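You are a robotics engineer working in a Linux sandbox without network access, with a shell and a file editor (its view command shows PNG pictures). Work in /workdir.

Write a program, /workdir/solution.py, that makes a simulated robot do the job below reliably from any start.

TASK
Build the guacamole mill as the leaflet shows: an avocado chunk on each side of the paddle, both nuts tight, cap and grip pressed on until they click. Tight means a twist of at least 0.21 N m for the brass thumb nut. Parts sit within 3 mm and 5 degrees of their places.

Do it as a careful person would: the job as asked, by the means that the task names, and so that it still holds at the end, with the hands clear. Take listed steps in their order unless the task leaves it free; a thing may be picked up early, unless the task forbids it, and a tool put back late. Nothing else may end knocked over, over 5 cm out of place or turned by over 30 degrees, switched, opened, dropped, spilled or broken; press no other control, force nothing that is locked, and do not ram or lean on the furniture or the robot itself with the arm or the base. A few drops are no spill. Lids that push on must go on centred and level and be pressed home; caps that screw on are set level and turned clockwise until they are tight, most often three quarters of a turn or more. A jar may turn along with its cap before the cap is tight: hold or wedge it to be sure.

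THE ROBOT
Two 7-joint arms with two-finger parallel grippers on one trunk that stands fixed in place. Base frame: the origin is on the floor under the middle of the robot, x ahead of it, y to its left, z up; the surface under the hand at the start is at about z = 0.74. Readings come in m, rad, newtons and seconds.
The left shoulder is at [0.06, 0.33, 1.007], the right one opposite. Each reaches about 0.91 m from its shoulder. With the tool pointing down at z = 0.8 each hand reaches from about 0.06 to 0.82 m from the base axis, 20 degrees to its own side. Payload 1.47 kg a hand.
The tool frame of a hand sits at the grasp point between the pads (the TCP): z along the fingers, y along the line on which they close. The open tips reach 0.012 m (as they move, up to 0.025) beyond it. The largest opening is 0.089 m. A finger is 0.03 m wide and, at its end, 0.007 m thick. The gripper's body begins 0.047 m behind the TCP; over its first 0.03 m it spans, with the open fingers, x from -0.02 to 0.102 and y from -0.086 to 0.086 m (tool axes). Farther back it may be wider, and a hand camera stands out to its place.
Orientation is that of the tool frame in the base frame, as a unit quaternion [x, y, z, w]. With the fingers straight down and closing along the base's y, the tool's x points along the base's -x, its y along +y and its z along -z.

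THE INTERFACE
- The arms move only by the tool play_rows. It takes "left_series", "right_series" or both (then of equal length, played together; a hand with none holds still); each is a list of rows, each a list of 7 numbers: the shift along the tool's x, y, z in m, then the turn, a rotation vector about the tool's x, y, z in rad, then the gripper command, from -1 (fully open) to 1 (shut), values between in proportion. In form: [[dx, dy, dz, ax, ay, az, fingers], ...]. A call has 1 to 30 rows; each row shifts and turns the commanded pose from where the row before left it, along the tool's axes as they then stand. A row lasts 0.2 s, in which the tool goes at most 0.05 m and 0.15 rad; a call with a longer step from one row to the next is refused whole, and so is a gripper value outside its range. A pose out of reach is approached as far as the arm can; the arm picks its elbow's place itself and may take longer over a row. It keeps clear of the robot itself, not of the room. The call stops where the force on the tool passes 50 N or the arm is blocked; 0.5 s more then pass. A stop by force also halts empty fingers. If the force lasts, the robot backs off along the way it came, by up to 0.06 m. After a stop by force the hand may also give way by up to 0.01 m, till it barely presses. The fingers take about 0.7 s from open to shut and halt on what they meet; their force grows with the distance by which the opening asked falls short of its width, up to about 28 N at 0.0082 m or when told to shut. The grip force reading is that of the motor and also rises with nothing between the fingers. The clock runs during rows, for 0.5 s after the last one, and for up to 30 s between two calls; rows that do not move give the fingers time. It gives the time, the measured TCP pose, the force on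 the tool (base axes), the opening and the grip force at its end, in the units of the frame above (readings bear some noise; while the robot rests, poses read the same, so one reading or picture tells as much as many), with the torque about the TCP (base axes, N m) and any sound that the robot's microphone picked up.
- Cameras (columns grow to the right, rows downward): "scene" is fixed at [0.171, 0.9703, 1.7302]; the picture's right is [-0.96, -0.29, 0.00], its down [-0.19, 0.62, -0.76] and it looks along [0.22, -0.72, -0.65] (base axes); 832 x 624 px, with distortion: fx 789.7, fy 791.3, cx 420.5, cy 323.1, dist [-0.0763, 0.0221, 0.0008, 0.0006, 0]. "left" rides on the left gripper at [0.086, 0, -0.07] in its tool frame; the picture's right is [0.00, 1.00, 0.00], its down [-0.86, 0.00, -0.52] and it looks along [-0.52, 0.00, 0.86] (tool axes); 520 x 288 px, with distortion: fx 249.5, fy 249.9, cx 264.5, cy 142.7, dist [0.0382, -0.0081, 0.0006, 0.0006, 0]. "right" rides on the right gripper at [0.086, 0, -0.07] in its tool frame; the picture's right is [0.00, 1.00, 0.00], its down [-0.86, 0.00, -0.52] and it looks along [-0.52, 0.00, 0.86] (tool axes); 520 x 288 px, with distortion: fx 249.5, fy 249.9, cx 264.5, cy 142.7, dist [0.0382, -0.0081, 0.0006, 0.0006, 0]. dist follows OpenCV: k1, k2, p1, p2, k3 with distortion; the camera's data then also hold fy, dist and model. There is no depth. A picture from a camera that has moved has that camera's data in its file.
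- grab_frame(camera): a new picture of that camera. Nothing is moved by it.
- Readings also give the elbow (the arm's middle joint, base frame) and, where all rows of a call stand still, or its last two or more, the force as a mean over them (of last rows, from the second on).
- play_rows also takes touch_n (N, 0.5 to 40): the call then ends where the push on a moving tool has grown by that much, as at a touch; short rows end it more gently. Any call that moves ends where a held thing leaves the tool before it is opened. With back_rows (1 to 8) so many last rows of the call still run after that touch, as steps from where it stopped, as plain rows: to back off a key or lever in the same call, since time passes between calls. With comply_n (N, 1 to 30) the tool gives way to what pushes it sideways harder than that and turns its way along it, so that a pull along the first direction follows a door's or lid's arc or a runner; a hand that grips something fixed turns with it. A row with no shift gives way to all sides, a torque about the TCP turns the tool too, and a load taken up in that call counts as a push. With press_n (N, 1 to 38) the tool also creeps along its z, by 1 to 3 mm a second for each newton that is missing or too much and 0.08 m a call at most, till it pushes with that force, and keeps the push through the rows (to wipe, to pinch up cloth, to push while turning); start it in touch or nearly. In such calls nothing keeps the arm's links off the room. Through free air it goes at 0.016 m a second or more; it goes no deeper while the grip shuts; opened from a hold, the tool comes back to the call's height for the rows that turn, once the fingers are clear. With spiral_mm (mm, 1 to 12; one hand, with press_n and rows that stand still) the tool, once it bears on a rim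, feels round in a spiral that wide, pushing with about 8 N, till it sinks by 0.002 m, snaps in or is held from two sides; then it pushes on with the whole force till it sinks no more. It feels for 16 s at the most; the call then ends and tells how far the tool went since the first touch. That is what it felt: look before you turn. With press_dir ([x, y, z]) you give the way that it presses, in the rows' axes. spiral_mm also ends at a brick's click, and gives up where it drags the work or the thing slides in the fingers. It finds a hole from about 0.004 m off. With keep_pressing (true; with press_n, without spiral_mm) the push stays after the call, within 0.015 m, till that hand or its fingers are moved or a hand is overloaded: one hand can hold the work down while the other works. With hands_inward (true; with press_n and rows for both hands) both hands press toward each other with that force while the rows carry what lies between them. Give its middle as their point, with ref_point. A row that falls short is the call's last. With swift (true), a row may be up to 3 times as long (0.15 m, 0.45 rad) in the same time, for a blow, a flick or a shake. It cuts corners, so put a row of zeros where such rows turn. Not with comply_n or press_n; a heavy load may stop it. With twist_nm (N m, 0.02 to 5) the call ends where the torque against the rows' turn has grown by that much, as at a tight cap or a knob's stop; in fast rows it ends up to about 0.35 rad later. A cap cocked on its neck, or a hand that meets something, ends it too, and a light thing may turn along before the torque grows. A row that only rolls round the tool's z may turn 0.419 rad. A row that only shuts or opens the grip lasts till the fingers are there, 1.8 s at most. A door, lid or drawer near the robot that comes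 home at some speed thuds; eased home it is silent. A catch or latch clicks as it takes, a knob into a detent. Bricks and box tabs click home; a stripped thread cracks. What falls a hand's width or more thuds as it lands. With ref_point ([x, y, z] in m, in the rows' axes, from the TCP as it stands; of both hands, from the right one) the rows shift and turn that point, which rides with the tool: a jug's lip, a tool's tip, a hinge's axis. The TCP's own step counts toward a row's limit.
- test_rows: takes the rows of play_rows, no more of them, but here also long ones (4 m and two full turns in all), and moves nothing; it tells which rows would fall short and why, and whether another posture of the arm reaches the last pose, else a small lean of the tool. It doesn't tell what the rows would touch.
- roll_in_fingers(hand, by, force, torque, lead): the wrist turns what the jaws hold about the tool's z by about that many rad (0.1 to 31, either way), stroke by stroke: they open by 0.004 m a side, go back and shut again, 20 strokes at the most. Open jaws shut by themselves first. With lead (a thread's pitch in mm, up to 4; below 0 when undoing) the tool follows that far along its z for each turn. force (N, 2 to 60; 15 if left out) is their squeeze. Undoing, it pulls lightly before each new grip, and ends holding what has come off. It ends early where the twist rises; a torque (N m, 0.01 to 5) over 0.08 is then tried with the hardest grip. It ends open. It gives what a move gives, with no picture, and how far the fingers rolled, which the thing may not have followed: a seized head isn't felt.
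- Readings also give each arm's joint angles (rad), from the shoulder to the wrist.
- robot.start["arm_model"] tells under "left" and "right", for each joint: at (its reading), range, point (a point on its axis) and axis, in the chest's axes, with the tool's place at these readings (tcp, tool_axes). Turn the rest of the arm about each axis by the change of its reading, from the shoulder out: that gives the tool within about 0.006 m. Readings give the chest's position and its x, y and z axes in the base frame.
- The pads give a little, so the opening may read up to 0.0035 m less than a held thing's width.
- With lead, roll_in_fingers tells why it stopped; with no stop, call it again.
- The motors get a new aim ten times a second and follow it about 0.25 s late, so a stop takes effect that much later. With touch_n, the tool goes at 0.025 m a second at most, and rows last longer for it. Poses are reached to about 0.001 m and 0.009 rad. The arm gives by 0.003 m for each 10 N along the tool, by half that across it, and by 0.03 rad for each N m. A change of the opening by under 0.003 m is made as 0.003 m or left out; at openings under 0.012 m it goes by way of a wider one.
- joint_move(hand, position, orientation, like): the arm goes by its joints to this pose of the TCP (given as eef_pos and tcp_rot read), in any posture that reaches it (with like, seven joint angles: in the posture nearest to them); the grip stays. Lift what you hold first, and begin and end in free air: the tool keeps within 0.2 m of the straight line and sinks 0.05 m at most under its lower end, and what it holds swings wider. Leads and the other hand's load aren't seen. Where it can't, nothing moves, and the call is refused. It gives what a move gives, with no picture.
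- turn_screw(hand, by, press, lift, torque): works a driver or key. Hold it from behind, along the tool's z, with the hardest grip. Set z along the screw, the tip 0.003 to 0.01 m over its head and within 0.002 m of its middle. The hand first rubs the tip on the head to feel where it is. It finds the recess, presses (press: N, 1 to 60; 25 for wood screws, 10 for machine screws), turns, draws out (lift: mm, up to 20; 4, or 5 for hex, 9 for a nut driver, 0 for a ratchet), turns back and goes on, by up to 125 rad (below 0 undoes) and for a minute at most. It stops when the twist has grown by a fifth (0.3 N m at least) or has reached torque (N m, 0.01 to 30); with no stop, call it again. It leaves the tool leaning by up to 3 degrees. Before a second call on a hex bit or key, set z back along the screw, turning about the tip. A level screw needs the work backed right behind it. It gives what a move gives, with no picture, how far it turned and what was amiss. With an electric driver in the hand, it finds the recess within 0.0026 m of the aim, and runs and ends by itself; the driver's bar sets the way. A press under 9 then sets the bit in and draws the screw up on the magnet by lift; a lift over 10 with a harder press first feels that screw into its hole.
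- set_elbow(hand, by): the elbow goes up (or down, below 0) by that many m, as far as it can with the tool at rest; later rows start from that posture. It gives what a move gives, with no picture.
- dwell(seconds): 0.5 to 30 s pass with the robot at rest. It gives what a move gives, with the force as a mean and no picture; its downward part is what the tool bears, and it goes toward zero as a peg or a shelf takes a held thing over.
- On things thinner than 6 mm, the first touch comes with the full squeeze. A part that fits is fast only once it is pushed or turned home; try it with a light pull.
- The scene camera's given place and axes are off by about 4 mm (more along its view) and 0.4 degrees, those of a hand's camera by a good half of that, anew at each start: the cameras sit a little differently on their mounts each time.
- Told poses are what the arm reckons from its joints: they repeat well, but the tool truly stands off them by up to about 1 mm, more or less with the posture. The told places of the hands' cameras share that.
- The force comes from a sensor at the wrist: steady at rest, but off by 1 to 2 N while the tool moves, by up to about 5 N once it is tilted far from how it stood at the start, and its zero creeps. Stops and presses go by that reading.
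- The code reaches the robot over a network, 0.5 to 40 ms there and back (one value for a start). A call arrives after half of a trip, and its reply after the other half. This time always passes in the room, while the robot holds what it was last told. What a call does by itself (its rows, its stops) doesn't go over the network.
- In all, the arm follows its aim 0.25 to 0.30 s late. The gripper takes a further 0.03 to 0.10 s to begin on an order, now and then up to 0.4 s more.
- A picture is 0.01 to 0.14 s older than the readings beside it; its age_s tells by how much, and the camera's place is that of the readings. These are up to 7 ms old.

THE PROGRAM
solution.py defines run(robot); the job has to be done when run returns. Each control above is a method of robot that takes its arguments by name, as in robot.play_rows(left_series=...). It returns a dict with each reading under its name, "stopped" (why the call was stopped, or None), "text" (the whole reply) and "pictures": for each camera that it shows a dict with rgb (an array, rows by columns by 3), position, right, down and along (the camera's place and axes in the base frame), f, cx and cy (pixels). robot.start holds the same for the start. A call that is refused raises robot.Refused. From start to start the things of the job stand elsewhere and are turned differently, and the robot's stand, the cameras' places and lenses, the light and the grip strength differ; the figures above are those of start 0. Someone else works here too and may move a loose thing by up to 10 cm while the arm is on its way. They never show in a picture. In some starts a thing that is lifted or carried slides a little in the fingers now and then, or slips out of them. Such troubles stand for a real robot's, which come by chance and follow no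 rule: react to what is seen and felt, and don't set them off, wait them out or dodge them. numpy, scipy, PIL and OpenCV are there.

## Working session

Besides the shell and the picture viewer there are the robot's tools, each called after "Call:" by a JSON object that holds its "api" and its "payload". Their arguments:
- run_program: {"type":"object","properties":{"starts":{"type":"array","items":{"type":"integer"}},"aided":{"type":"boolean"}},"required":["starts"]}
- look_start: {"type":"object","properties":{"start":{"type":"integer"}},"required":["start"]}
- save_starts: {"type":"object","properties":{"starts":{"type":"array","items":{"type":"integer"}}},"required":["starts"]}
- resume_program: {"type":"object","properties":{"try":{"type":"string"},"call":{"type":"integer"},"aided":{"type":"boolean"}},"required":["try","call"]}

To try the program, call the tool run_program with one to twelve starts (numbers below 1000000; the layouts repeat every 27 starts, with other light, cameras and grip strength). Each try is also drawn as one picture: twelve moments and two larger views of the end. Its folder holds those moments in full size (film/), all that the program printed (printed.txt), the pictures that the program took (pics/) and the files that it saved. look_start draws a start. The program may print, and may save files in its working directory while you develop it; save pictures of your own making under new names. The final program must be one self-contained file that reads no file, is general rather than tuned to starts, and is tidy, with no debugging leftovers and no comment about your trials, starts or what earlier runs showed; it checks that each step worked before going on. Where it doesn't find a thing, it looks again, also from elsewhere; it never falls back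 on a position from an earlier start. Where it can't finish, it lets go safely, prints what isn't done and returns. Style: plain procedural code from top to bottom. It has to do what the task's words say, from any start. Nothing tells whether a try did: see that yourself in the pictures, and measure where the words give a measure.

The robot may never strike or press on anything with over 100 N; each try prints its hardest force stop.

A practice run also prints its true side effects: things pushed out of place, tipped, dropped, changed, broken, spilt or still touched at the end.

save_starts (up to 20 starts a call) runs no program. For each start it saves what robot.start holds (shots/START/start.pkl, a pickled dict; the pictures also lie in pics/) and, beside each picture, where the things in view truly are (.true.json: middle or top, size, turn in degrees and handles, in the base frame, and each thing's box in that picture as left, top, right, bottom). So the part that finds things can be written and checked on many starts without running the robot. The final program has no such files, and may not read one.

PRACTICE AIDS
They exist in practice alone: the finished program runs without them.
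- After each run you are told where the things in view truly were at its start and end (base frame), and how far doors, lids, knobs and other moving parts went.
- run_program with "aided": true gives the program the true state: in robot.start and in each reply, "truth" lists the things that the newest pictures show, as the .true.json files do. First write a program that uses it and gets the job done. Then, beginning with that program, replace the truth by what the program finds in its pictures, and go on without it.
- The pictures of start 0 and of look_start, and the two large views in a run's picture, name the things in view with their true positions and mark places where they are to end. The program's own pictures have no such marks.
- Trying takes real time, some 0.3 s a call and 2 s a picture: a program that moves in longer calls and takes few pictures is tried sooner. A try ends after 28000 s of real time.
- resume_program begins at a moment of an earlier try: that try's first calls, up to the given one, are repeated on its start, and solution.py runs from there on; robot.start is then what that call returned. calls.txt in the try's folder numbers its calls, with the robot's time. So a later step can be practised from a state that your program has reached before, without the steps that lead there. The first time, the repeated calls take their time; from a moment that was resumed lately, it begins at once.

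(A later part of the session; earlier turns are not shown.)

```bash
cd /workdir; sed -n 284,312p dev/70_steps.py; cat dev/64_grips.py dev/dry.py dev/dbg.py dev/build.sh
```

```text
    spots = np.stack(np.meshgrid(across_hole, across_hole, turned), -1).reshape(-1, 3)
    odds = np.exp(-np.linalg.norm(spots / MM / [1.1, 0.75, 0.45], axis=1))
    for _ in range(PECKS):
        spot = spots[odds.argmax()]
        above = nudged(start, pose[:3, 3], axes, [*spot[:2], 2 * MM, 0, 0, spot[2] / (lever or 1)])
        raised = shifted(STATE['aim'][hand], Z * (above[2, 3] - STATE['aim'][hand][2, 3]))
        go(hand, raised, above, above, shifted(above, -Z * 5.5 * MM), stride=0.003)
        check_still_held()
        moved = held_pose()[:3, 3] - pose[:3, 3]
        reached = np.r_[moved @ axes[:, :2], turn_of(held_pose() @ inverse(pose))[2] * lever]
        log('peck', spot * 1000, reached * 1000, round(moved[2] * 1000, 1), push_on_part())
        if push_on_part()[2] < 2.5 or moved[2] < -2.7 * MM:
            seat['pose'] = shifted(seat['pose'], (held_pose() - seat['pose'])[:3, 3] * [1, 1, 0])
            return
        for centre, share in ((reached, 0.8), (spot, 0.3)):
            odds *= 1 - share * np.exp(-(np.linalg.norm(spots - centre, axis=1) / play_room) ** 4)
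    raise Setback(f"the {STATE['held']['part']['kind']} does not find its way in")


def wiggle_down(depth):
    """Lowers the held part in small circles and rocks it a little, past a ledge or a tight spot."""
    hand, centre = STATE['held']['hand'], held_pose()[:3, 3]
    rounds = [(np.cos(row * np.pi / 4), np.sin(row * np.pi / 4), row / 16) for row in range(16)] + [(0, 0, 1)]
    move(hand, *[nudged(STATE['aim'][hand], centre, np.eye(3), [1.3 * MM * x, 1.3 * MM * y, -depth * share, 0.015 * x, 0.015 * y, 0])
                 for x, y, share in rounds], touch_n=12)


def slide_down(seat, end, enough):
    """Lowers the held part toward a height over its seat till it is low enough, and works it in where it catches.


# ---------------------------------------------------------------- choosing a grip

def pinch(point, width, bite, pitch=0, aside=0, spin=0, roll=0, cost=0.0):
    """A way to hold a part: the pads close on a point of it, so far within their tips and aside (mm, degrees)."""
    axes = turn(Z * np.radians(spin)) @ turn(X * np.radians(roll)) @ pointing_down(0, np.radians(pitch))
    place = np.multiply(point, MM) - axes @ [aside * MM, 0, tip_reach(width * MM) - bite * MM]
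    return {'pose': frame(place, axes), 'width': width * MM, 'cost': cost}


def from_above(point, width, depth, pitches=(0, -15, 15), spins=(0,), roll=0):
    """Pinches from above, in which the pads reach so deep under a point at the top of the part."""
    return [pinch(np.subtract(point, Z * (depth - 15 * abs(np.sin(np.radians(pitch))))), width, 0, pitch, 0, spin, roll,
                  cost=abs(pitch) / 10) for pitch in pitches for spin in spins]


def across(height, width, depth, pitches, cost=0):
    """Pinches for a turned part that lies on its side, in which a corner of the pads reaches so deep past its axis."""
    return [pinch((np.sign(pitch) * depth, 0, height), width, 0, pitch, 15 * np.sign(pitch * (90 - abs(pitch))),
                  cost=cost + abs(abs(pitch) - 45) / 25 + 7 / depth) for pitch in pitches]


def by_the_tips(height, width):
    """Shallow pinches for a turned part that lies on its side where the fingers have little room."""
    return [pinch((0, 0, height), width, bite, pitch, aside, cost=2 + 5 / bite + (aside / 10) ** 2)
            for bite in (2.5, 5) for pitch in (-90, 90, 70, 110) for aside in (-17, -13, -8, 0, 8, 13, 17)]


def tube_grips(length, width):
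    return (from_above((0, 0, length), width, 20) + across(length - 16, width, 7.5, (-45, 45, -60, 60, -30, 30, -75, 75))
            + across(8, width, 6, (-70, 70), cost=3))


GRIPS = {
    'long spacer': tube_grips(75, 20),
    'short spacer': tube_grips(60, 20),
    'bowl': [grip for side in (-1, 1) for grip in from_above((0, side * 58, 56), 6, 15, roll=-15 * side)],
    'deck': from_above((63.5, 0, 12), 17, 16, spins=(-90, 90))
    + [{**grip, 'cost': 4} for grip in from_above((63.5, 0, 12), 17, 10, (0,), (-90, 90))],
    'hopper': [grip for side in (-1, 1) for grip in from_above((0, side * 59, 66), 5, 17, roll=-12 * side)],
    'sieve': from_above((0, 0, 19), 22, 13),
    'paddle': from_above((0, 0, 106), 10, 30, (0,), range(0, 180, 15)) + from_above((0, 0, 106), 10, 25, (-15, 15), (0, 90))
    + [grip for height in (76, 92) for grip in across(height, 10, 8.4 - height / 20, (45, 55, 37), cost=6)],
    'chunk': [pinch((x, 0, 19), 42, 4.5, pitch * side, 0, 90 + 90 * side)
              for x, pitch in ((-7, 13), (-7, 11), (-3, 8), (-5, 7), (-3, 6), (0, 4)) for side in (1, -1)],
    'bridge': from_above((0, 0, 14), 30, 11, spins=(90,)),
    'nut': from_above((0, 0, 14), 29, 11, (0,)),
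    'crank': from_above((0, -24, 12), 24, 9.5, spins=(-90, 90)),
    'cap': from_above((0, 0, 18), 18, 14),
    'grip': from_above((0, 0, 35), 26, 20) + across(22, 26, 9.5, (-45, 45, -60, 60, -30, 30)),
}
# Further grips that serve only to set a part down where it is easier to take.
ROUGH_GRIPS = {
    'long spacer': [grip for height in (37, 60) for depth in (7.5, 3) for grip in across(height, 20, depth, (-90, 90))],
    'short spacer': [grip for depth in (7.5, 3) for grip in across(30, 20, depth, (-90, 90))],
    'bridge': [grip for y in (-55, 55) for grip in from_above((0, y, 14), 30, 11, (0,), (-90, 90))]
    + [pinch((0, y, z), 30, 0, pitch, 0, 90, cost=4) for y, z, pitch in ((-90, 6, 50), (-97, 3, 36), (-100, 2, 30))],
    'chunk': from_above((-5, 0, 29), 42, 20, (0, -15, 15, -30, 30), (0, 180)),
    'nut': [pinch((0, 0, 9.5), 29, bite, pitch, aside, cost=4 / bite + abs(aside) / 10 + abs(pitch) / 60)
            for bite in (2.5, 5) for pitch in (0, 20, -20, 40, -40, 60, -60, 90, -90) for aside in (-9, 0, 9)]
    + [pinch((0, 0, 12), 29, 0, pitch, 15 * np.sign(pitch), cost=4) for pitch in (120, -120, 130, -130)],
    'cap': across(15, 18, 6.5, (-45, 45, -38, 38)) + across(13, 18, 6.5, (-30, 30)) + across(8, 18, 6.5, (-90, 90))
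    + by_the_tips(7, 18) + [pinch((0, 0, 9), 18, 2.5, 0, aside, roll=90, cost=5) for aside in (-12, 0, 12)],
    'grip': across(22, 26, 9.5, (-90, 90)) + by_the_tips(23, 26),
}


def symmetries(kind, flips=False):
    """The turns that leave a kind of part looking the same."""
    traits = KINDS[kind]
    turns = [frame(axes=turn(Z * 2 * np.pi * k / traits['turns'])) for k in range(traits['turns'])]
    over = frame(Z * traits['height'], turn(X * np.pi))
    return turns + [over @ one for one in turns if flips and traits['flips']]


def release_opening(width):
    """How far the fingers open to let go of a part; a wide part leaves little room."""
    return width + (0.008 if width < 0.04 else 0.004)


def best_seat(hand, kind, grip, seats, points, limit=np.inf):
    """For a part held in a grip: the cost, the part's pose and the tool's pose at the handiest of some seats."""
    best, pads = (limit, None, None), hand_boxes(grip['width'])[:4]
    for seat in sorted(seats, key=lambda seat: seat['cost']):
        if seat['cost'] < best[0]:
            poses = [seat['pose'] @ one @ grip['pose'] for one in symmetries(kind)]
            costs = judge(hand, poses, [release_opening(grip['width']), grip['width']], points, seat['rise']) + seat['cost']
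            costs[[cost < best[0] and gap_to(points, pose, pads) < 0.5 * MM for pose, cost in zip(poses, costs)]] = np.inf
            if costs.min() < best[0]:
                best = (costs.min(), seat, poses[costs.argmin()])
    return best


def plan_pick(part, grips, seats, *without):
    """The handiest way to take a part to one of some seats, if some other parts were not there, or None."""
    kind, plans = part['kind'], []
    points, others = obstacles(*without), obstacles(part, *without)
    stands = [part['pose'] @ one for one in symmetries(kind, flips=True)]
    for rank, hand in enumerate(hands_for(middle_of(part))):
        rank += STATE['failed'][kind, hand] ** 2 / 2
        for grip in sorted(grips, key=lambda grip: grip['cost']):
            least = min([plan['cost'] for plan in plans], default=np.inf) - grip['cost'] - rank
            at_seat = None
            options = [stand for stand in stands if (stand @ grip['pose'])[2, 2] < -0.45]
            for spare in (0.022, 0.012, 0.006) if options and least > 0 else ():
                costs = judge(hand, [stand @ grip['pose'] for stand in options],
                              [grip['width'] + spare, grip['width']], points, HOVER)
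                costs += [2 * ((stand @ grip['pose'])[2, 0] < -0.4) for stand in options]
                if costs.min() < least:
                    at_seat = best_seat(hand, kind, grip, seats, others, least)[0] if at_seat is None else at_seat
                    cost = costs.min() + at_seat
                    if cost < least:
                        least = cost
                        plans.append({'cost': cost + grip['cost'] + rank, 'kind': kind, 'hand': hand, 'grip': grip, 'seats': seats,
                                      'stand': options[costs.argmin()], 'opening': grip['width'] + spare})
    return min(plans, key=lambda plan: plan['cost'], default=None)
# kinematic dry run of the whole job with perfect sight:  dry.py layout[:seed[:shove]] ...
exec(open('/workdir/dev/tool.py').read())
import time,copy,traceback
COSTS=[(g,g['cost']) for G in (GRIPS,ROUGH_GRIPS) for L in G.values() for g in L]
OUT=[]; RNG=np.random.default_rng(0); OPT={}
def real_scene(run):
    L=open(f'/workdir/runs/{run}/log.txt').read(); import re
    m=re.search(r'surveyed checkpoint (\d+)',L) or re.search(r'checkpoint (\d+)',L)
    d=pickle.load(open(f'/workdir/runs/{run}/ck{int(m[1]):03d}.pkl','rb'))
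    STATE['bench'],STATE['battens'],STATE['parts']=d['bench'],d['battens'],d['parts']
    for p in loose():
        if p['score']<=SURE: OUT.append('(weak %s)'%p['kind'])
        p['score']=1; p.pop('askew',None)
        if OPT['seed']: p['pose']=shifted(p['pose'],[*RNG.normal(0,0.0006,2),0])
    for k in PLACES:
        while sum(p['kind']==k for p in STATE['parts'])<KINDS[k]['count']:
            OUT.append('(no %s)'%k); q={'kind':k,'pose':resting(k,apply(STATE['bench'],[-0.15,-0.25,0]),0,0,BOARD_TOP),'placed':False,'score':1}; STATE['parts'].append(q); shove(q,0.05,0.3)
def scene(s):
    if OPT.get('run'): return real_scene(OPT['run'])
    P=[]; T=alltruth(s)
    STATE['bench']=[true_pose(t)[1] for t in T if t['name']=='mill base'][0]; STATE['bench'][2,3]=BOARD_TOP
    if STATE['bench'][0,0]<0: STATE['bench']=STATE['bench']@frame(axes=turn(Z*np.pi))
    for t in T:
        k,p=true_pose(t)
        if k=='leaflet' or any(q['kind']==k and np.linalg.norm(middle_of(q)[:2]-t['centre'][:2])<0.008 for q in P): continue
        if k=='base': p=STATE['bench'].copy()
        elif 80<t['tilt']<100: p=resting(k,np.array(t['centre']),np.radians(t['yaw']+180*RNG.integers(2)),90,float(ground(np.array(t['centre']))))
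        elif t['tilt']>1:
            C=[resting(k,np.array(t['centre']),h,t['tilt'],TABLE_TOP) for h in np.arange(24)*np.pi/12]
            p=min(C,key=lambda c:-off_board(apply(c,KINDS[k]['middle']+Z*0.05)))
        else: p[2,3]=min([0.752,0.761,0.74],key=lambda z:abs(z-p[2,3]))
        if k!='base' and OPT['seed']: p=shifted(p,[*RNG.normal(0,0.0005,2),0])
        P.append({'kind':k,'pose':p,'placed':k=='base','score':1})
    STATE['parts']=P
    for p in P:
        length, spots = BATTENS.get(p['kind'], (0, ()))
        STATE['battens'] += [apply(shifted(p['pose'], Z * (BOARD_TOP - p['pose'][2, 3])), slab(length, 12, 0, 9, y=y, spacing=3)) for y in spots]
    P.append({'kind':'leaflet','pose':STATE['bench']@frame([0.17,0.02,-0.012]),'placed':True,'score':1})
    for k in PLACES:
        while sum(p['kind']==k for p in P)<KINDS[k]['count']:
            OUT.append('(no %s)'%k); q={'kind':k,'pose':resting(k,apply(STATE['bench'],[-0.15,-0.25,0]),0,0,BOARD_TOP),'placed':False,'score':1}; P.append(q); shove(q,0.05,0.3)
def shove(part,lo=0.05,hi=0.1):
    group=[p for p in STATE['parts'] if p['placed'] and p['kind']!='leaflet'] if part['placed'] else [part]
    tree=cKDTree(np.vstack([apply(STATE['bench'],FIXTURES),*STATE['battens']*(part['kind'] not in BATTENS),*[body_of(p) for p in STATE['parts'] if not any(p is g for g in group)]]))
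    for _ in range(200):
        a=RNG.uniform(0,7); c=middle_of(part); new=nudged(part['pose'],c,np.eye(3),[*(RNG.uniform(lo,hi)*np.array([np.cos(a),np.sin(a)])),0,0,0,RNG.uniform(-.4,.4)])
        ch=new@inverse(part['pose']); pts=np.vstack([apply(ch,body_of(g)) for g in group])
        if tree.query(pts)[0].min()>0.008 and off_board(apply(new,KINDS[part['kind']]['middle']))<-0.03:
            for g in group: g['pose']=ch@g['pose']
            if part['kind'] in BATTENS and not part['placed']: part['pose'][2,3]=BOARD_TOP+0.009
            OUT.append('[shove %s %s]'%(part['kind'],(1000*(new-inverse(ch)@new)[:2,3]).astype(int))); return
class Dry(Fake):
    def __init__(s,n):
        Fake.__init__(s,n); s.q={h:np.array(s.start[h+'_joint angles']) for h in HANDS}; s.w={h:0.089 for h in HANDS}
        s.pose={h:frame(s.start[h+'_eef_pos'],Rotation.from_quat(s.start[h+'_tcp_rot']).as_matrix()) for h in HANDS}
    def to(s,h,pose,near):
        q,_=postures(h,[pose],np.array(near)); miss=np.linalg.norm(arm_frames(h,q)[0][0,:3,3]-pose[:3,3])
        if miss>0.003: OUT.append('(miss %.3f)'%miss)
        s.q[h],s.pose[h]=q[0],pose
        return {'stopped':None,h+'_eef_pos':pose[:3,3],h+'_tcp_rot':Rotation.from_matrix(pose[:3,:3]).as_quat(),h+'_joint angles':q[0],h+'_width':s.w[h],h+'_gripper_force':20}
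    def play_rows(s,left_series=None,right_series=None,**o):
        h='left' if left_series else 'right'; pose=s.pose[h]
        for r in left_series or right_series: pose=pose@frame(r[:3],turn(r[3:6]))
        s.w[h]=max((1-r[6])/2*0.089,STATE['plan']['grip']['width'] if STATE['plan'] and STATE['plan']['hand']==h else 0)
        return s.to(h,pose,s.q[h])
    def joint_move(s,hand,position,orientation,like): return s.to(hand,frame(position,Rotation.from_quat(orientation).as_matrix()),like)
def calibrate(*a): return CAMERA_MOUNT
def look(hand): return {'hand':hand,'tool':tool_pose(hand)}
def notice(*a,**k): pass
def sharpest_rest(kind,spot,views): return min(loose(kind),key=lambda p:np.linalg.norm(middle_of(p)-spot))['pose']
def right_way_round(part,views): return part['pose']
def fit(kind,pose,*a,**k): return pose,1.0
def settle(kind,pose,*a,**k): return pose,1-min(abs(p['pose'][2,3]-pose[2,3]) for p in loose(kind))
def check_hold(**k): return 1.0
def measure(part,view): part['seen by']=view['hand']; return 1.0
def lower_into(seat): go(STATE['held']['hand'],tool_for(seat['pose'])); OUT[-1]+='@%d'%(seat['short']*1000) if seat['short'] else ''
def slide_down(seat,*a): go(STATE['held']['hand'],tool_for(seat['pose']))
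def fasten(seat): STATE['held']['part']['fast']=STATE['held']['part']['kind'] in ('nut','cap')
def clicked(): return True
def seen_at(kind,spot,views): return min(loose(kind),key=lambda p:np.linalg.norm(middle_of(p)-spot))
def rather_askew(kind,spot,views,part): return part
def take_stock():
    scene(OPT['s'])
    swing_to('left', PARKED['left'], postures('left', [PARKED['left']])[0][0]); g=overhead([0.5,-0.08,1.22],np.pi/2); swing_to('right',g,postures('right',[g])[0][0]); survey()
_take=take
def take(part,plan,views=()):
    OUT.append('%s%s:%s%.1f'%('' if 'place' in plan['seats'][0] else '>',part['kind'][:3],plan['hand'][0],plan['cost'])); _take(part,plan,views)
def checkpoint(kind):
    OPT['n']+=1
    d={k:v for k,v in STATE.items() if k!='robot'}; d['readings']={k:v for k,v in STATE['readings'].items() if k not in ('pictures','truth','text')}; d['start']={}
    if OPT['n'] in OPT['shoves']:
        L=[p for p in loose(kind) if p['kind']!='paddle' and not is_tipped(p['pose']) and off_board(middle_of(p))<0]; shove(L[0] if L and RNG.random()<0.6 else placed('base')[0])
    OPT['ck']=pickle.dumps(d)
def print(*a,**k):
    t=' '.join(map(str,a))
    if t.startswith('Setback'):
        tb=[f.name for f in traceback.extract_tb(sys.exc_info()[2])][1:]; os.makedirs(f"/workdir/runs/dry{OPT['seed']}_start{OPT['s']}",exist_ok=True)
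        open(f"/workdir/runs/dry{OPT['seed']}_start{OPT['s']}/ck{OPT['n']:03d}.pkl",'wb').write(OPT.get('ck',b'')); t='\n   !!%d %s %s\n  '%(OPT['n'],t[9:],'/'.join(tb))
        OPT['sb']+=1
        if OPT['sb']>3: OUT.append(t); raise KeyboardInterrupt
    OUT.append(t)
def dry(s,seed=0,shoves=0):
    global RNG
    OPT['run']=None
    if not str(s).isdigit(): OPT['run']=s; s=int(s.split('start')[1])%27
    s,seed,shoves=int(s),int(seed),int(shoves)
    RNG=np.random.default_rng(s+100*seed); OUT.clear(); STATE.clear(); STATE['wood']={}; OPT.update(s=s,seed=seed,n=0,sb=0,shoves=set(RNG.integers(1,30,shoves)))
    for g,c in COSTS: g['cost']=c
    t0=time.time()
    try: run(Dry(s))
    except KeyboardInterrupt: OUT.append('GIVEN UP')
    except Exception: OUT.append(traceback.format_exc())
    sys.stdout.write('%d:%d %.0fs %s\n'%(s,seed,time.time()-t0,' '.join(OUT))); sys.stdout.flush()
if __name__=='__main__':
    for a in sys.argv[1:]: dry(*a.split(':'))


import pickle as _pk, time as _tm, base64 as _b64, zlib as _zl, traceback as _tb
np.set_printoptions(precision=4, suppress=True, linewidth=200, legacy='1.25') if np.__version__ >= '2' else np.set_printoptions(precision=4, suppress=True, linewidth=200)
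_command = command
_LOG = {'n': 0}
class _Enough(Exception): pass
_run = run
def run(robot):
    try: _run(robot)
    except _Enough: print('dev time limit', undone())
def log(*a):
    with open('log.txt', 'a') as f: print('%6.1f' % STATE['readings']['time'], *a, file=f)
def checkpoint(name):
    if 'tag' not in _LOG:
        for p in STATE['parts']: log(p['kind'], '%.2f' % p['score'], middle_of(p), '%.0f' % lean_of(p['pose']))
    _LOG['tag'] = name
    if STATE['readings']['time'] - _LOG.setdefault('t0', STATE['readings']['time']) > 2800: raise _Enough()
    d = {k: v for k, v in STATE.items() if k not in ('robot', 'readings')}
    d['readings'] = {k: v for k, v in STATE['readings'].items() if k not in ('pictures', 'truth', 'text')}
    d['start'] = {k: STATE['robot'].start[k] for k in ('arm_model', 'chest position')}
    _pk.dump(d, open('ck%03d.pkl' % _LOG['n'], 'wb')); return '===== %s checkpoint %d real %d' % (name, _LOG['n'], _tm.time() % 100000)
def peek(hand):
    look(hand)
_get_ready, _take_stock = get_ready, take_stock
def get_ready(robot):
    _LOG['resumed'] = RESUME and robot.start['time'] > 1
    restore(robot, *RESUME) if _LOG['resumed'] else _get_ready(robot)
def take_stock():
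    if not _LOG['resumed']: _take_stock()
def restore(robot, blob, n):
    d = _pk.loads(_zl.decompress(_b64.b64decode(blob)))
    robot.start.update(d.pop('start')); STATE.update({'heard': '', 'wood': {}, 'least gap': 0.0015, 'plan': None, 'failed': collections.Counter(), **d}, robot=robot); _LOG['n'] = n
def command(name, **k):
    h = k.get('hand') or k.get('camera') or ('left' if 'left_series' in k else 'right')
    _LOG['n'] += 1
    try:
        r = _command(name, **k)
    except Setback as e:
        log('#%d' % _LOG['n'], name, 'REFUSED', e); raise
    if name == 'grab_frame':
        _pk.dump({'pic': r['pictures'][h], 'hand': h, 'width': STATE['readings'].get(h + '_width'), 'mount': STATE['mount'].get(h), 'truth': r.get('truth'), 'tag': _LOG.get('tag'), 'parts': STATE.get('parts'), 'held': STATE.get('held'), 'bench': STATE.get('bench'), 'battens': STATE.get('battens'), 'wood': dict(STATE['wood'])}, open('v%03d.pkl' % _LOG['n'], 'wb'))
        log('#%d' % _LOG['n'], 'look', h)
    elif name != 'dwell':
        o = {a: b for a, b in k.items() if not a.endswith('series') and a not in ('press_dir', 'hand', 'position', 'orientation', 'like')}
        extra = {a: b for a, b in r.items() if not a.startswith(('left_', 'right_', 'chest', 'left j', 'right j')) and a not in ('time', 'text', 'stopped', 'pictures', 'truth')}
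        log('#%d' % _LOG['n'], name[:4], h[0], o or '', np.array(r[h + '_eef_pos']), 'F', r[h + '_ft_force'], 'T', r[h + '_ft_torque'], 'w', r[h + '_width'], r[h + '_gripper_force'], (r['stopped'] or '').replace('the force on the tool changed by as much as was asked', 'TOUCH').split('; the commanded')[0][:200], extra or '')
    return r
#!/bin/bash
# usage: [CK=runs/x/ckNNN.pkl] build.sh [extra files...]   (no extras = final build)
cd /workdir; cat dev/[1-7][0-9]_*.py "$@" > solution.py
if [ $# -gt 0 ]; then python3 - <<P >> solution.py
import base64,zlib
ck="$CK"
print('\nRESUME =', (base64.b64encode(zlib.compress(open(ck,'rb').read())).decode(), int(ck[-7:-4])) if ck else None)
P
else python3 - <<'P'
import re
s=''.join(l for l in open('solution.py') if not re.match(r'\s*(log|peek)\(',l))
open('solution.py','w').write(re.sub(r'\n{4,}','\n\n\n',s))
P
fi
python3 -m py_compile solution.py && wc -l solution.py; python3 -m pyflakes solution.py 2>/dev/null
```

```bash
cd /workdir; cat dev/40_parts.py; grep -n "def calibrate" -B32 -A32 dev/50_seeing.py; cat /tmp/a.py
```

```text
# ---------------------------------------------------------------- the parts

TABLE_TOP, BOARD_TOP = 0.74, 0.752
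ROD_Y, ROD_LEDGE = 0.092, 0.183
# Some flat parts lie on two battens each: their length and their places along the part (mm).
BATTENS = {'deck': (120, (-71, 71)), 'bridge': (40, (-50, 50)), 'crank': (36, (-66, 3))}
# The bench round the mill, in the axes of its base: the board's corners, the table's near edge and the wall.
BOARD_LOW, BOARD_HIGH = np.array([-0.225, -0.43]), np.array([0.105, 0.43])
TABLE_EDGE, WALL = -0.254, -0.575
WORK_AREA = ((0.12, -0.76), (0.92, 0.6))


def corners(points):
    flat = np.ptp(points[:, 2]) == 0
    return points[ConvexHull(points[:, :2] if flat else points).vertices]


def edge(colour, points, inward=False, within=None):
    """An outline to be seen in pictures: a colour ends at a convex piece, or inward at a hole, within a rim."""
    return {'colour': colour, 'points': corners(points), 'inward': inward, 'within': within}


def describe(colour, solids, edges=None, body=None, holes=(), turns=24, flips=False, rests=(), count=1):
    """A kind of part, with its origin under its middle and its z up as it sits in the mill.

    Its main colour shows on some convex solids, less some holes. It looks the same in so many turns about z.
    Rests are the leans in degrees and the levels at which it may be found, besides upright on board or table."""
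    body = np.vstack(solids) if body is None else np.vstack(body)
    return {'colour': colour, 'solids': [corners(solid) for solid in solids], 'body': body, 'turns': turns,
            'edges': edges or [edge(colour, solid) for solid in solids], 'holes': holes, 'flips': flips,
            'rests': (*rests, (0, BOARD_TOP), (0, TABLE_TOP)), 'count': count, 'height': body[:, 2].max(),
            'middle': (np.vstack(solids).min(0) + np.vstack(solids).max(0)) / 2}


def top_face(points):
    return points[points[:, 2] == points[:, 2].max()]


def spacer(colour, length):
    tube = lathe((10, 0), (10, length))
    return describe(colour, [tube], [edge(colour, tube), *[edge('dark', lathe((4.6, z))) for z in (0, length)]],
                    flips=True, rests=LYING, count=2)


LYING, UPTURNED = [(90, BOARD_TOP), (90, TABLE_TOP)], [(180, BOARD_TOP), (180, TABLE_TOP)]
TIPPED, ON_BATTENS = [(11, TABLE_TOP)], [(0, BOARD_TOP + 9 * MM)]
BASE, RODS = slab(150, 230, 0, 22, corner=3, spacing=9), [lathe((4, 22), (4, 199), y=y) for y in (-92, 92)]
LEAFLET = apply(frame(axes=turn(Y * 0.63)), slab(2, 420, 0, 325, spacing=12))
BOWL = lathe((30, 0), (30, 4), (37, 7), (48, 14), (55, 22), (60, 35), (62.5, 56))
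DECK, DECK_HOLE = slab(144, 224, 0, 12, corner=12), lathe((55, 0), (55, 12))
HOPPER, HOPPER_RIM = lathe((53.5, 0), (53.5, 18), (61, 18), (61, 21), (55, 21), (64, 66)), lathe((61.5, 66))
SIEVE, SIEVE_HUB = lathe((50, 0), (50, 3), (0.1, 3)), lathe((11, 3), (11, 19))
BLADES = [slab(3, 94, 0.5, 27.5), lathe((11, 16), (11, 28))]
SHAFT = [lathe((5, 28), (5, 106)), lathe((4, 106), (4, 118)), lathe((2.4, 118), (2.4, 128))]
CHUNK = MM * np.array([[share * np.cos(a) - 14.5, y, share * np.sin(a)] for y in np.linspace(-21, 21, 8)
                       for share in (0, 15, 29 * np.sqrt(1 - ((y - 7) / 50) ** 2)) for a in np.linspace(0, 1.57, 9)])
BRIDGE = slab(30, 220, 0, 14, corner=8, spacing=3)
CRANK, CRANK_PIN = slab(24, 88, 0, 12, corner=8, y=-31, spacing=3), lathe((4, 12), (4, 32), y=-62)
KEYHOLE, PIN_TOP = top_face(slab(6.2, 8.2, 0, 12)), lathe((2, 32), y=-62)
NUT_HEAD, NUT_COLLAR = lathe((14.7, 5), (14.7, 14)), lathe((8, 0), (8, 5))
KINDS = {
    'base': describe('red', [BASE], [edge('red', slab(150, 230, 1.5, 20, 3)), edge('brass', lathe((40, 24.4))),
                                     *[edge('steel', rod) for rod in RODS]], [BASE, *RODS], turns=2),
    'leaflet': describe('paper', [LEAFLET], turns=1),
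    'bowl': describe('blue', [BOWL], body=[BOWL, BOWL * [0.95, 0.95, 1]], rests=TIPPED),
    'deck': describe('red', [DECK], [edge('lit red', slab(144, 224, 10.4, 10.4, 12)), edge('lit red', top_face(DECK_HOLE), True),
                                     *[edge('lit red', lathe((4.7, 12), y=y), True) for y in (-92, 92)]],
                     [DECK[np.hypot(DECK[:, 0], DECK[:, 1]) > 55 * MM], DECK_HOLE], [DECK_HOLE],
                     turns=2, rests=ON_BATTENS),
    'hopper': describe('tin', [lathe((65.5, 66))],
                       [edge('tin', lathe((64, 66))), edge('tin', HOPPER_RIM, True),
                        edge('tin', lathe((51, 3)), within=HOPPER_RIM), edge('tin', lathe((45, 3)), True, HOPPER_RIM)],
                       [HOPPER, lathe((45, 3), (51, 3), (51, 18), (61.5, 66))], [lathe((60, 66))], rests=TIPPED),
    'sieve': describe('grey', [SIEVE], [edge('grey', SIEVE), edge('brass', SIEVE_HUB), edge('dark', lathe((4.6, 19)))],
                      [SIEVE, SIEVE_HUB], rests=TIPPED),
    'paddle': describe('green', BLADES, [*[edge('green', p) for p in BLADES], *[edge('steel', p) for p in SHAFT]],
                       BLADES + SHAFT, turns=2),
    'bridge': describe('red', [BRIDGE], [edge('lit red', slab(30, 220, 12.4, 12.4, 8)), edge('lit red', lathe((5.5, 14)), True),
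                                         *[edge('lit red', lathe((4.7, 14), y=y), True) for y in (-92, 92)]],
                       turns=2, rests=ON_BATTENS),
    'crank': describe('black', [CRANK], [edge('black', CRANK), edge('lit black', top_face(CRANK)),
                                         edge('dark', KEYHOLE), edge('light', CRANK_PIN)],
                      [CRANK, CRANK_PIN], turns=1, rests=ON_BATTENS),
    'long spacer': spacer('black', 75),
    'short spacer': spacer('green', 60),
    'chunk': describe('avocado', [CHUNK], [edge('yellow', CHUNK)], turns=1, count=2),
    'nut': describe('brass', [NUT_HEAD, NUT_COLLAR],
                    [edge('brass', NUT_HEAD), edge('brass', NUT_COLLAR), *[edge('dark', lathe((4.6, z))) for z in (0, 14)]],
                    rests=[*LYING, *UPTURNED, (30, TABLE_TOP), (55, TABLE_TOP)], count=2),
    'grip': describe('green', [lathe((9, 0), (11.7, 6), (13, 20), (13, 29), (8, 35))], rests=LYING),
    'cap': describe('brass', [lathe((9, 0), (9, 14), (6, 18))], rests=LYING),
    # Not parts, but the spots by which paddle and crank are measured where they have to meet.
    'shaft': describe('light', [lathe((4.8, 106))], count=0),
    'keyhole': describe('dark', [KEYHOLE], count=0),
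}


def off_board(points):
    """How far some points lie beyond the board's edge; before the mill is found, all count as on the board."""
    if 'bench' not in STATE:
        return np.full(np.shape(points)[:-1], -1.0)
    local = apply(inverse(STATE['bench']), points)[..., :2]
    return np.maximum(BOARD_LOW - local, local - BOARD_HIGH).max(-1)


def ground(points):
    """Height of the board or the table under some points."""
    return np.where(off_board(points) < 0, BOARD_TOP, TABLE_TOP)


def size_of(kind):
    return np.ptp(KINDS[kind]['body'], axis=0).max()


def middle_of(part):
    return apply(part['pose'], KINDS[part['kind']]['middle'])


def body_of(part):
    return apply(part['pose'], KINDS[part['kind']]['body'])

109-        now = nudged(pose, centre, axes, change)
110-        rows = np.vstack([part_rows(view, kind, now, reach) for view in views])
111-        offsets, strength, plain = rows[:, 6:].T
112-        if plain.sum() < 8:
113-            return now, 0.0
114-        effect = np.c_[effect_on(rows, centre + axes @ change[:3], axes), np.ones(len(rows))]
115-        weights = strength * (0.3 + 0.7 * plain) * min(0.25, 30 / len(rows))
116-        step, misses = robust_step(effect, offsets - change[6], weights, spread, change, reach)
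117-        change += step
118-        share = np.average(strength * (np.abs(misses) < 1.5), weights=plain)
119-    return nudged(pose, centre, axes, change), share
120-
121-
122-def sharpness(kind, pose, views):
123-    """How closely a part's outline follows the edges in some pictures, from 0 to 1."""
124-    rows = np.vstack([part_rows(view, kind, pose, 2) for view in views])
125-    if len(rows) < 4:
126-        return 0.0
127-    offsets, strength, plain = rows[:, 6:].T
128-    near = np.exp(-((offsets - np.clip(np.median(offsets), -0.5, 0.5)) / 0.7) ** 2)
129-    return np.average(strength * near, weights=0.3 + 0.7 * plain)
130-
131-
132-def rough_mount_shift(views):
133-    """Of many shifts of the camera on its mount, the one at which the outline of the open fingers shows best."""
134-    def contrast(shift):
135-        moved = [{**view, 'eye': view['tool'] @ CAMERA_MOUNT @ frame(shift)} for view in views]
136-        return np.mean([np.sqrt(finger_rows(view, 3)[:, 7]) for view in moved])
137-
138-    return max((MM * np.array([x, y, z]) for x in range(-8, 9, 2) for y in range(-6, 7, 2) for z in range(-8, 9, 4)), key=contrast)
139-
140-
141:def calibrate(views, parts=()):
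142-    """The camera's true mount on the tool, from where the open fingers and some level parts show in its pictures."""
143-    spread = np.r_[1.1 * MM, 1.1 * MM, 2.5 * MM, [0.0035] * 3, 0.3, np.tile([0.004, 0.004, 0.03, 0.4], len(parts))]
144-    error = np.r_[rough_mount_shift(views), np.zeros(len(spread) - 3)]
145-    for reach in (6, 5, 4, 3, 3):
146-        effects, offsets, weights = [], [], []
147-        for view in views:
148-            view['eye'] = view['tool'] @ CAMERA_MOUNT @ frame(error[:3], turn(error[3:6]))
149-            found = [(finger_rows(view, reach), 6, None)]
150-            for index, part in enumerate(parts if reach < 5 else ()):
151-                x, y, spin = error[7 + 4 * index:10 + 4 * index]
152-                pose = nudged(part['pose'], middle_of(part), np.eye(3), [x, y, 0, 0, 0, spin])
153-                found.append((part_rows(view, part['kind'], pose, reach), 10 + 4 * index, middle_of(part)))
154-            for rows, column, centre in found:
155-                effect = np.zeros((len(rows), len(error)))
156-                effect[:, :6], effect[:, column] = -effect_on(rows, view['eye'][:3, 3], view['eye'][:3, :3]), 1
157-                if centre is not None:
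158-                    effect[:, column - 3:column] = effect_on(rows, centre, np.eye(3))[:, [0, 1, 5]]
159-                effects.append(effect)
160-                offsets.append(rows[:, 6] - error[column])
161-                weights.append((rows[:, 7] > 0.2) / len(views) if centre is None else 0.04 * rows[:, 7] * rows[:, 8])
162-        error += robust_step(np.vstack(effects), np.hstack(offsets), np.hstack(weights), spread, error, reach)[0]
163-    return CAMERA_MOUNT @ frame(error[:3], turn(error[3:6]))
164-
165-
166-
167-
168-
169-def clear_pixels(view):
170-    """The pixels that look at the table top and not at a finger, the leaflet or the mill, or its parts of the colour sought."""
171-    if 'clear' not in view:
172-        height, width = view['image'].shape[:2]
173-        mask = np.zeros((height, width), np.uint8)
exec(open('/workdir/dev/z.py').read())
import glob,time
old={}; exec(open('/tmp/dev_032/50_seeing.py').read().split('def calibrate')[1].split('def clear_pixels')[0].join(['def calibrate_old','']),globals())
def at_tcp(m): return apply(inverse(m),[[0,0,0.01]])[0]*1000
files=sorted(glob.glob('runs/03[012]_*/log.txt')+glob.glob('runs/029_*/log.txt'))
for f in files[int(sys.argv[1])::2]:
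    run=f.split('/')[1]; m=re.search(r'checkpoint (\d+)',open(f).read()); s=run
    if not m: continue
    W=[load(f'runs/{run}/v{n:03d}.pkl') for n in looks(run,0,int(m[1]))]
    for h in HANDS:
        V=[v for v in W if v['hand']==h][:5]
        if not V: continue
        t=time.time(); a=calibrate(V); t=time.time()-t; b=calibrate_old(V); e=inverse(CAMERA_MOUNT)@a
        one=[np.linalg.norm((at_tcp(calibrate([v]))-at_tcp(a))[:2]) for v in V[:2]]
        rows=np.vstack([finger_rows({**v,'eye':v['tool']@a},3) for v in V])
        s+=' | %s %s diff %.1f one %.1f good %.2f'%(h[0],(e[:3,3]*1000).round(1),np.linalg.norm((at_tcp(a)-at_tcp(b))[:2]),max(one),np.mean((rows[:,7]>0.2)&(np.abs(rows[:,6])<1)))
    print(s,'%.1fs'%t,flush=True)
```

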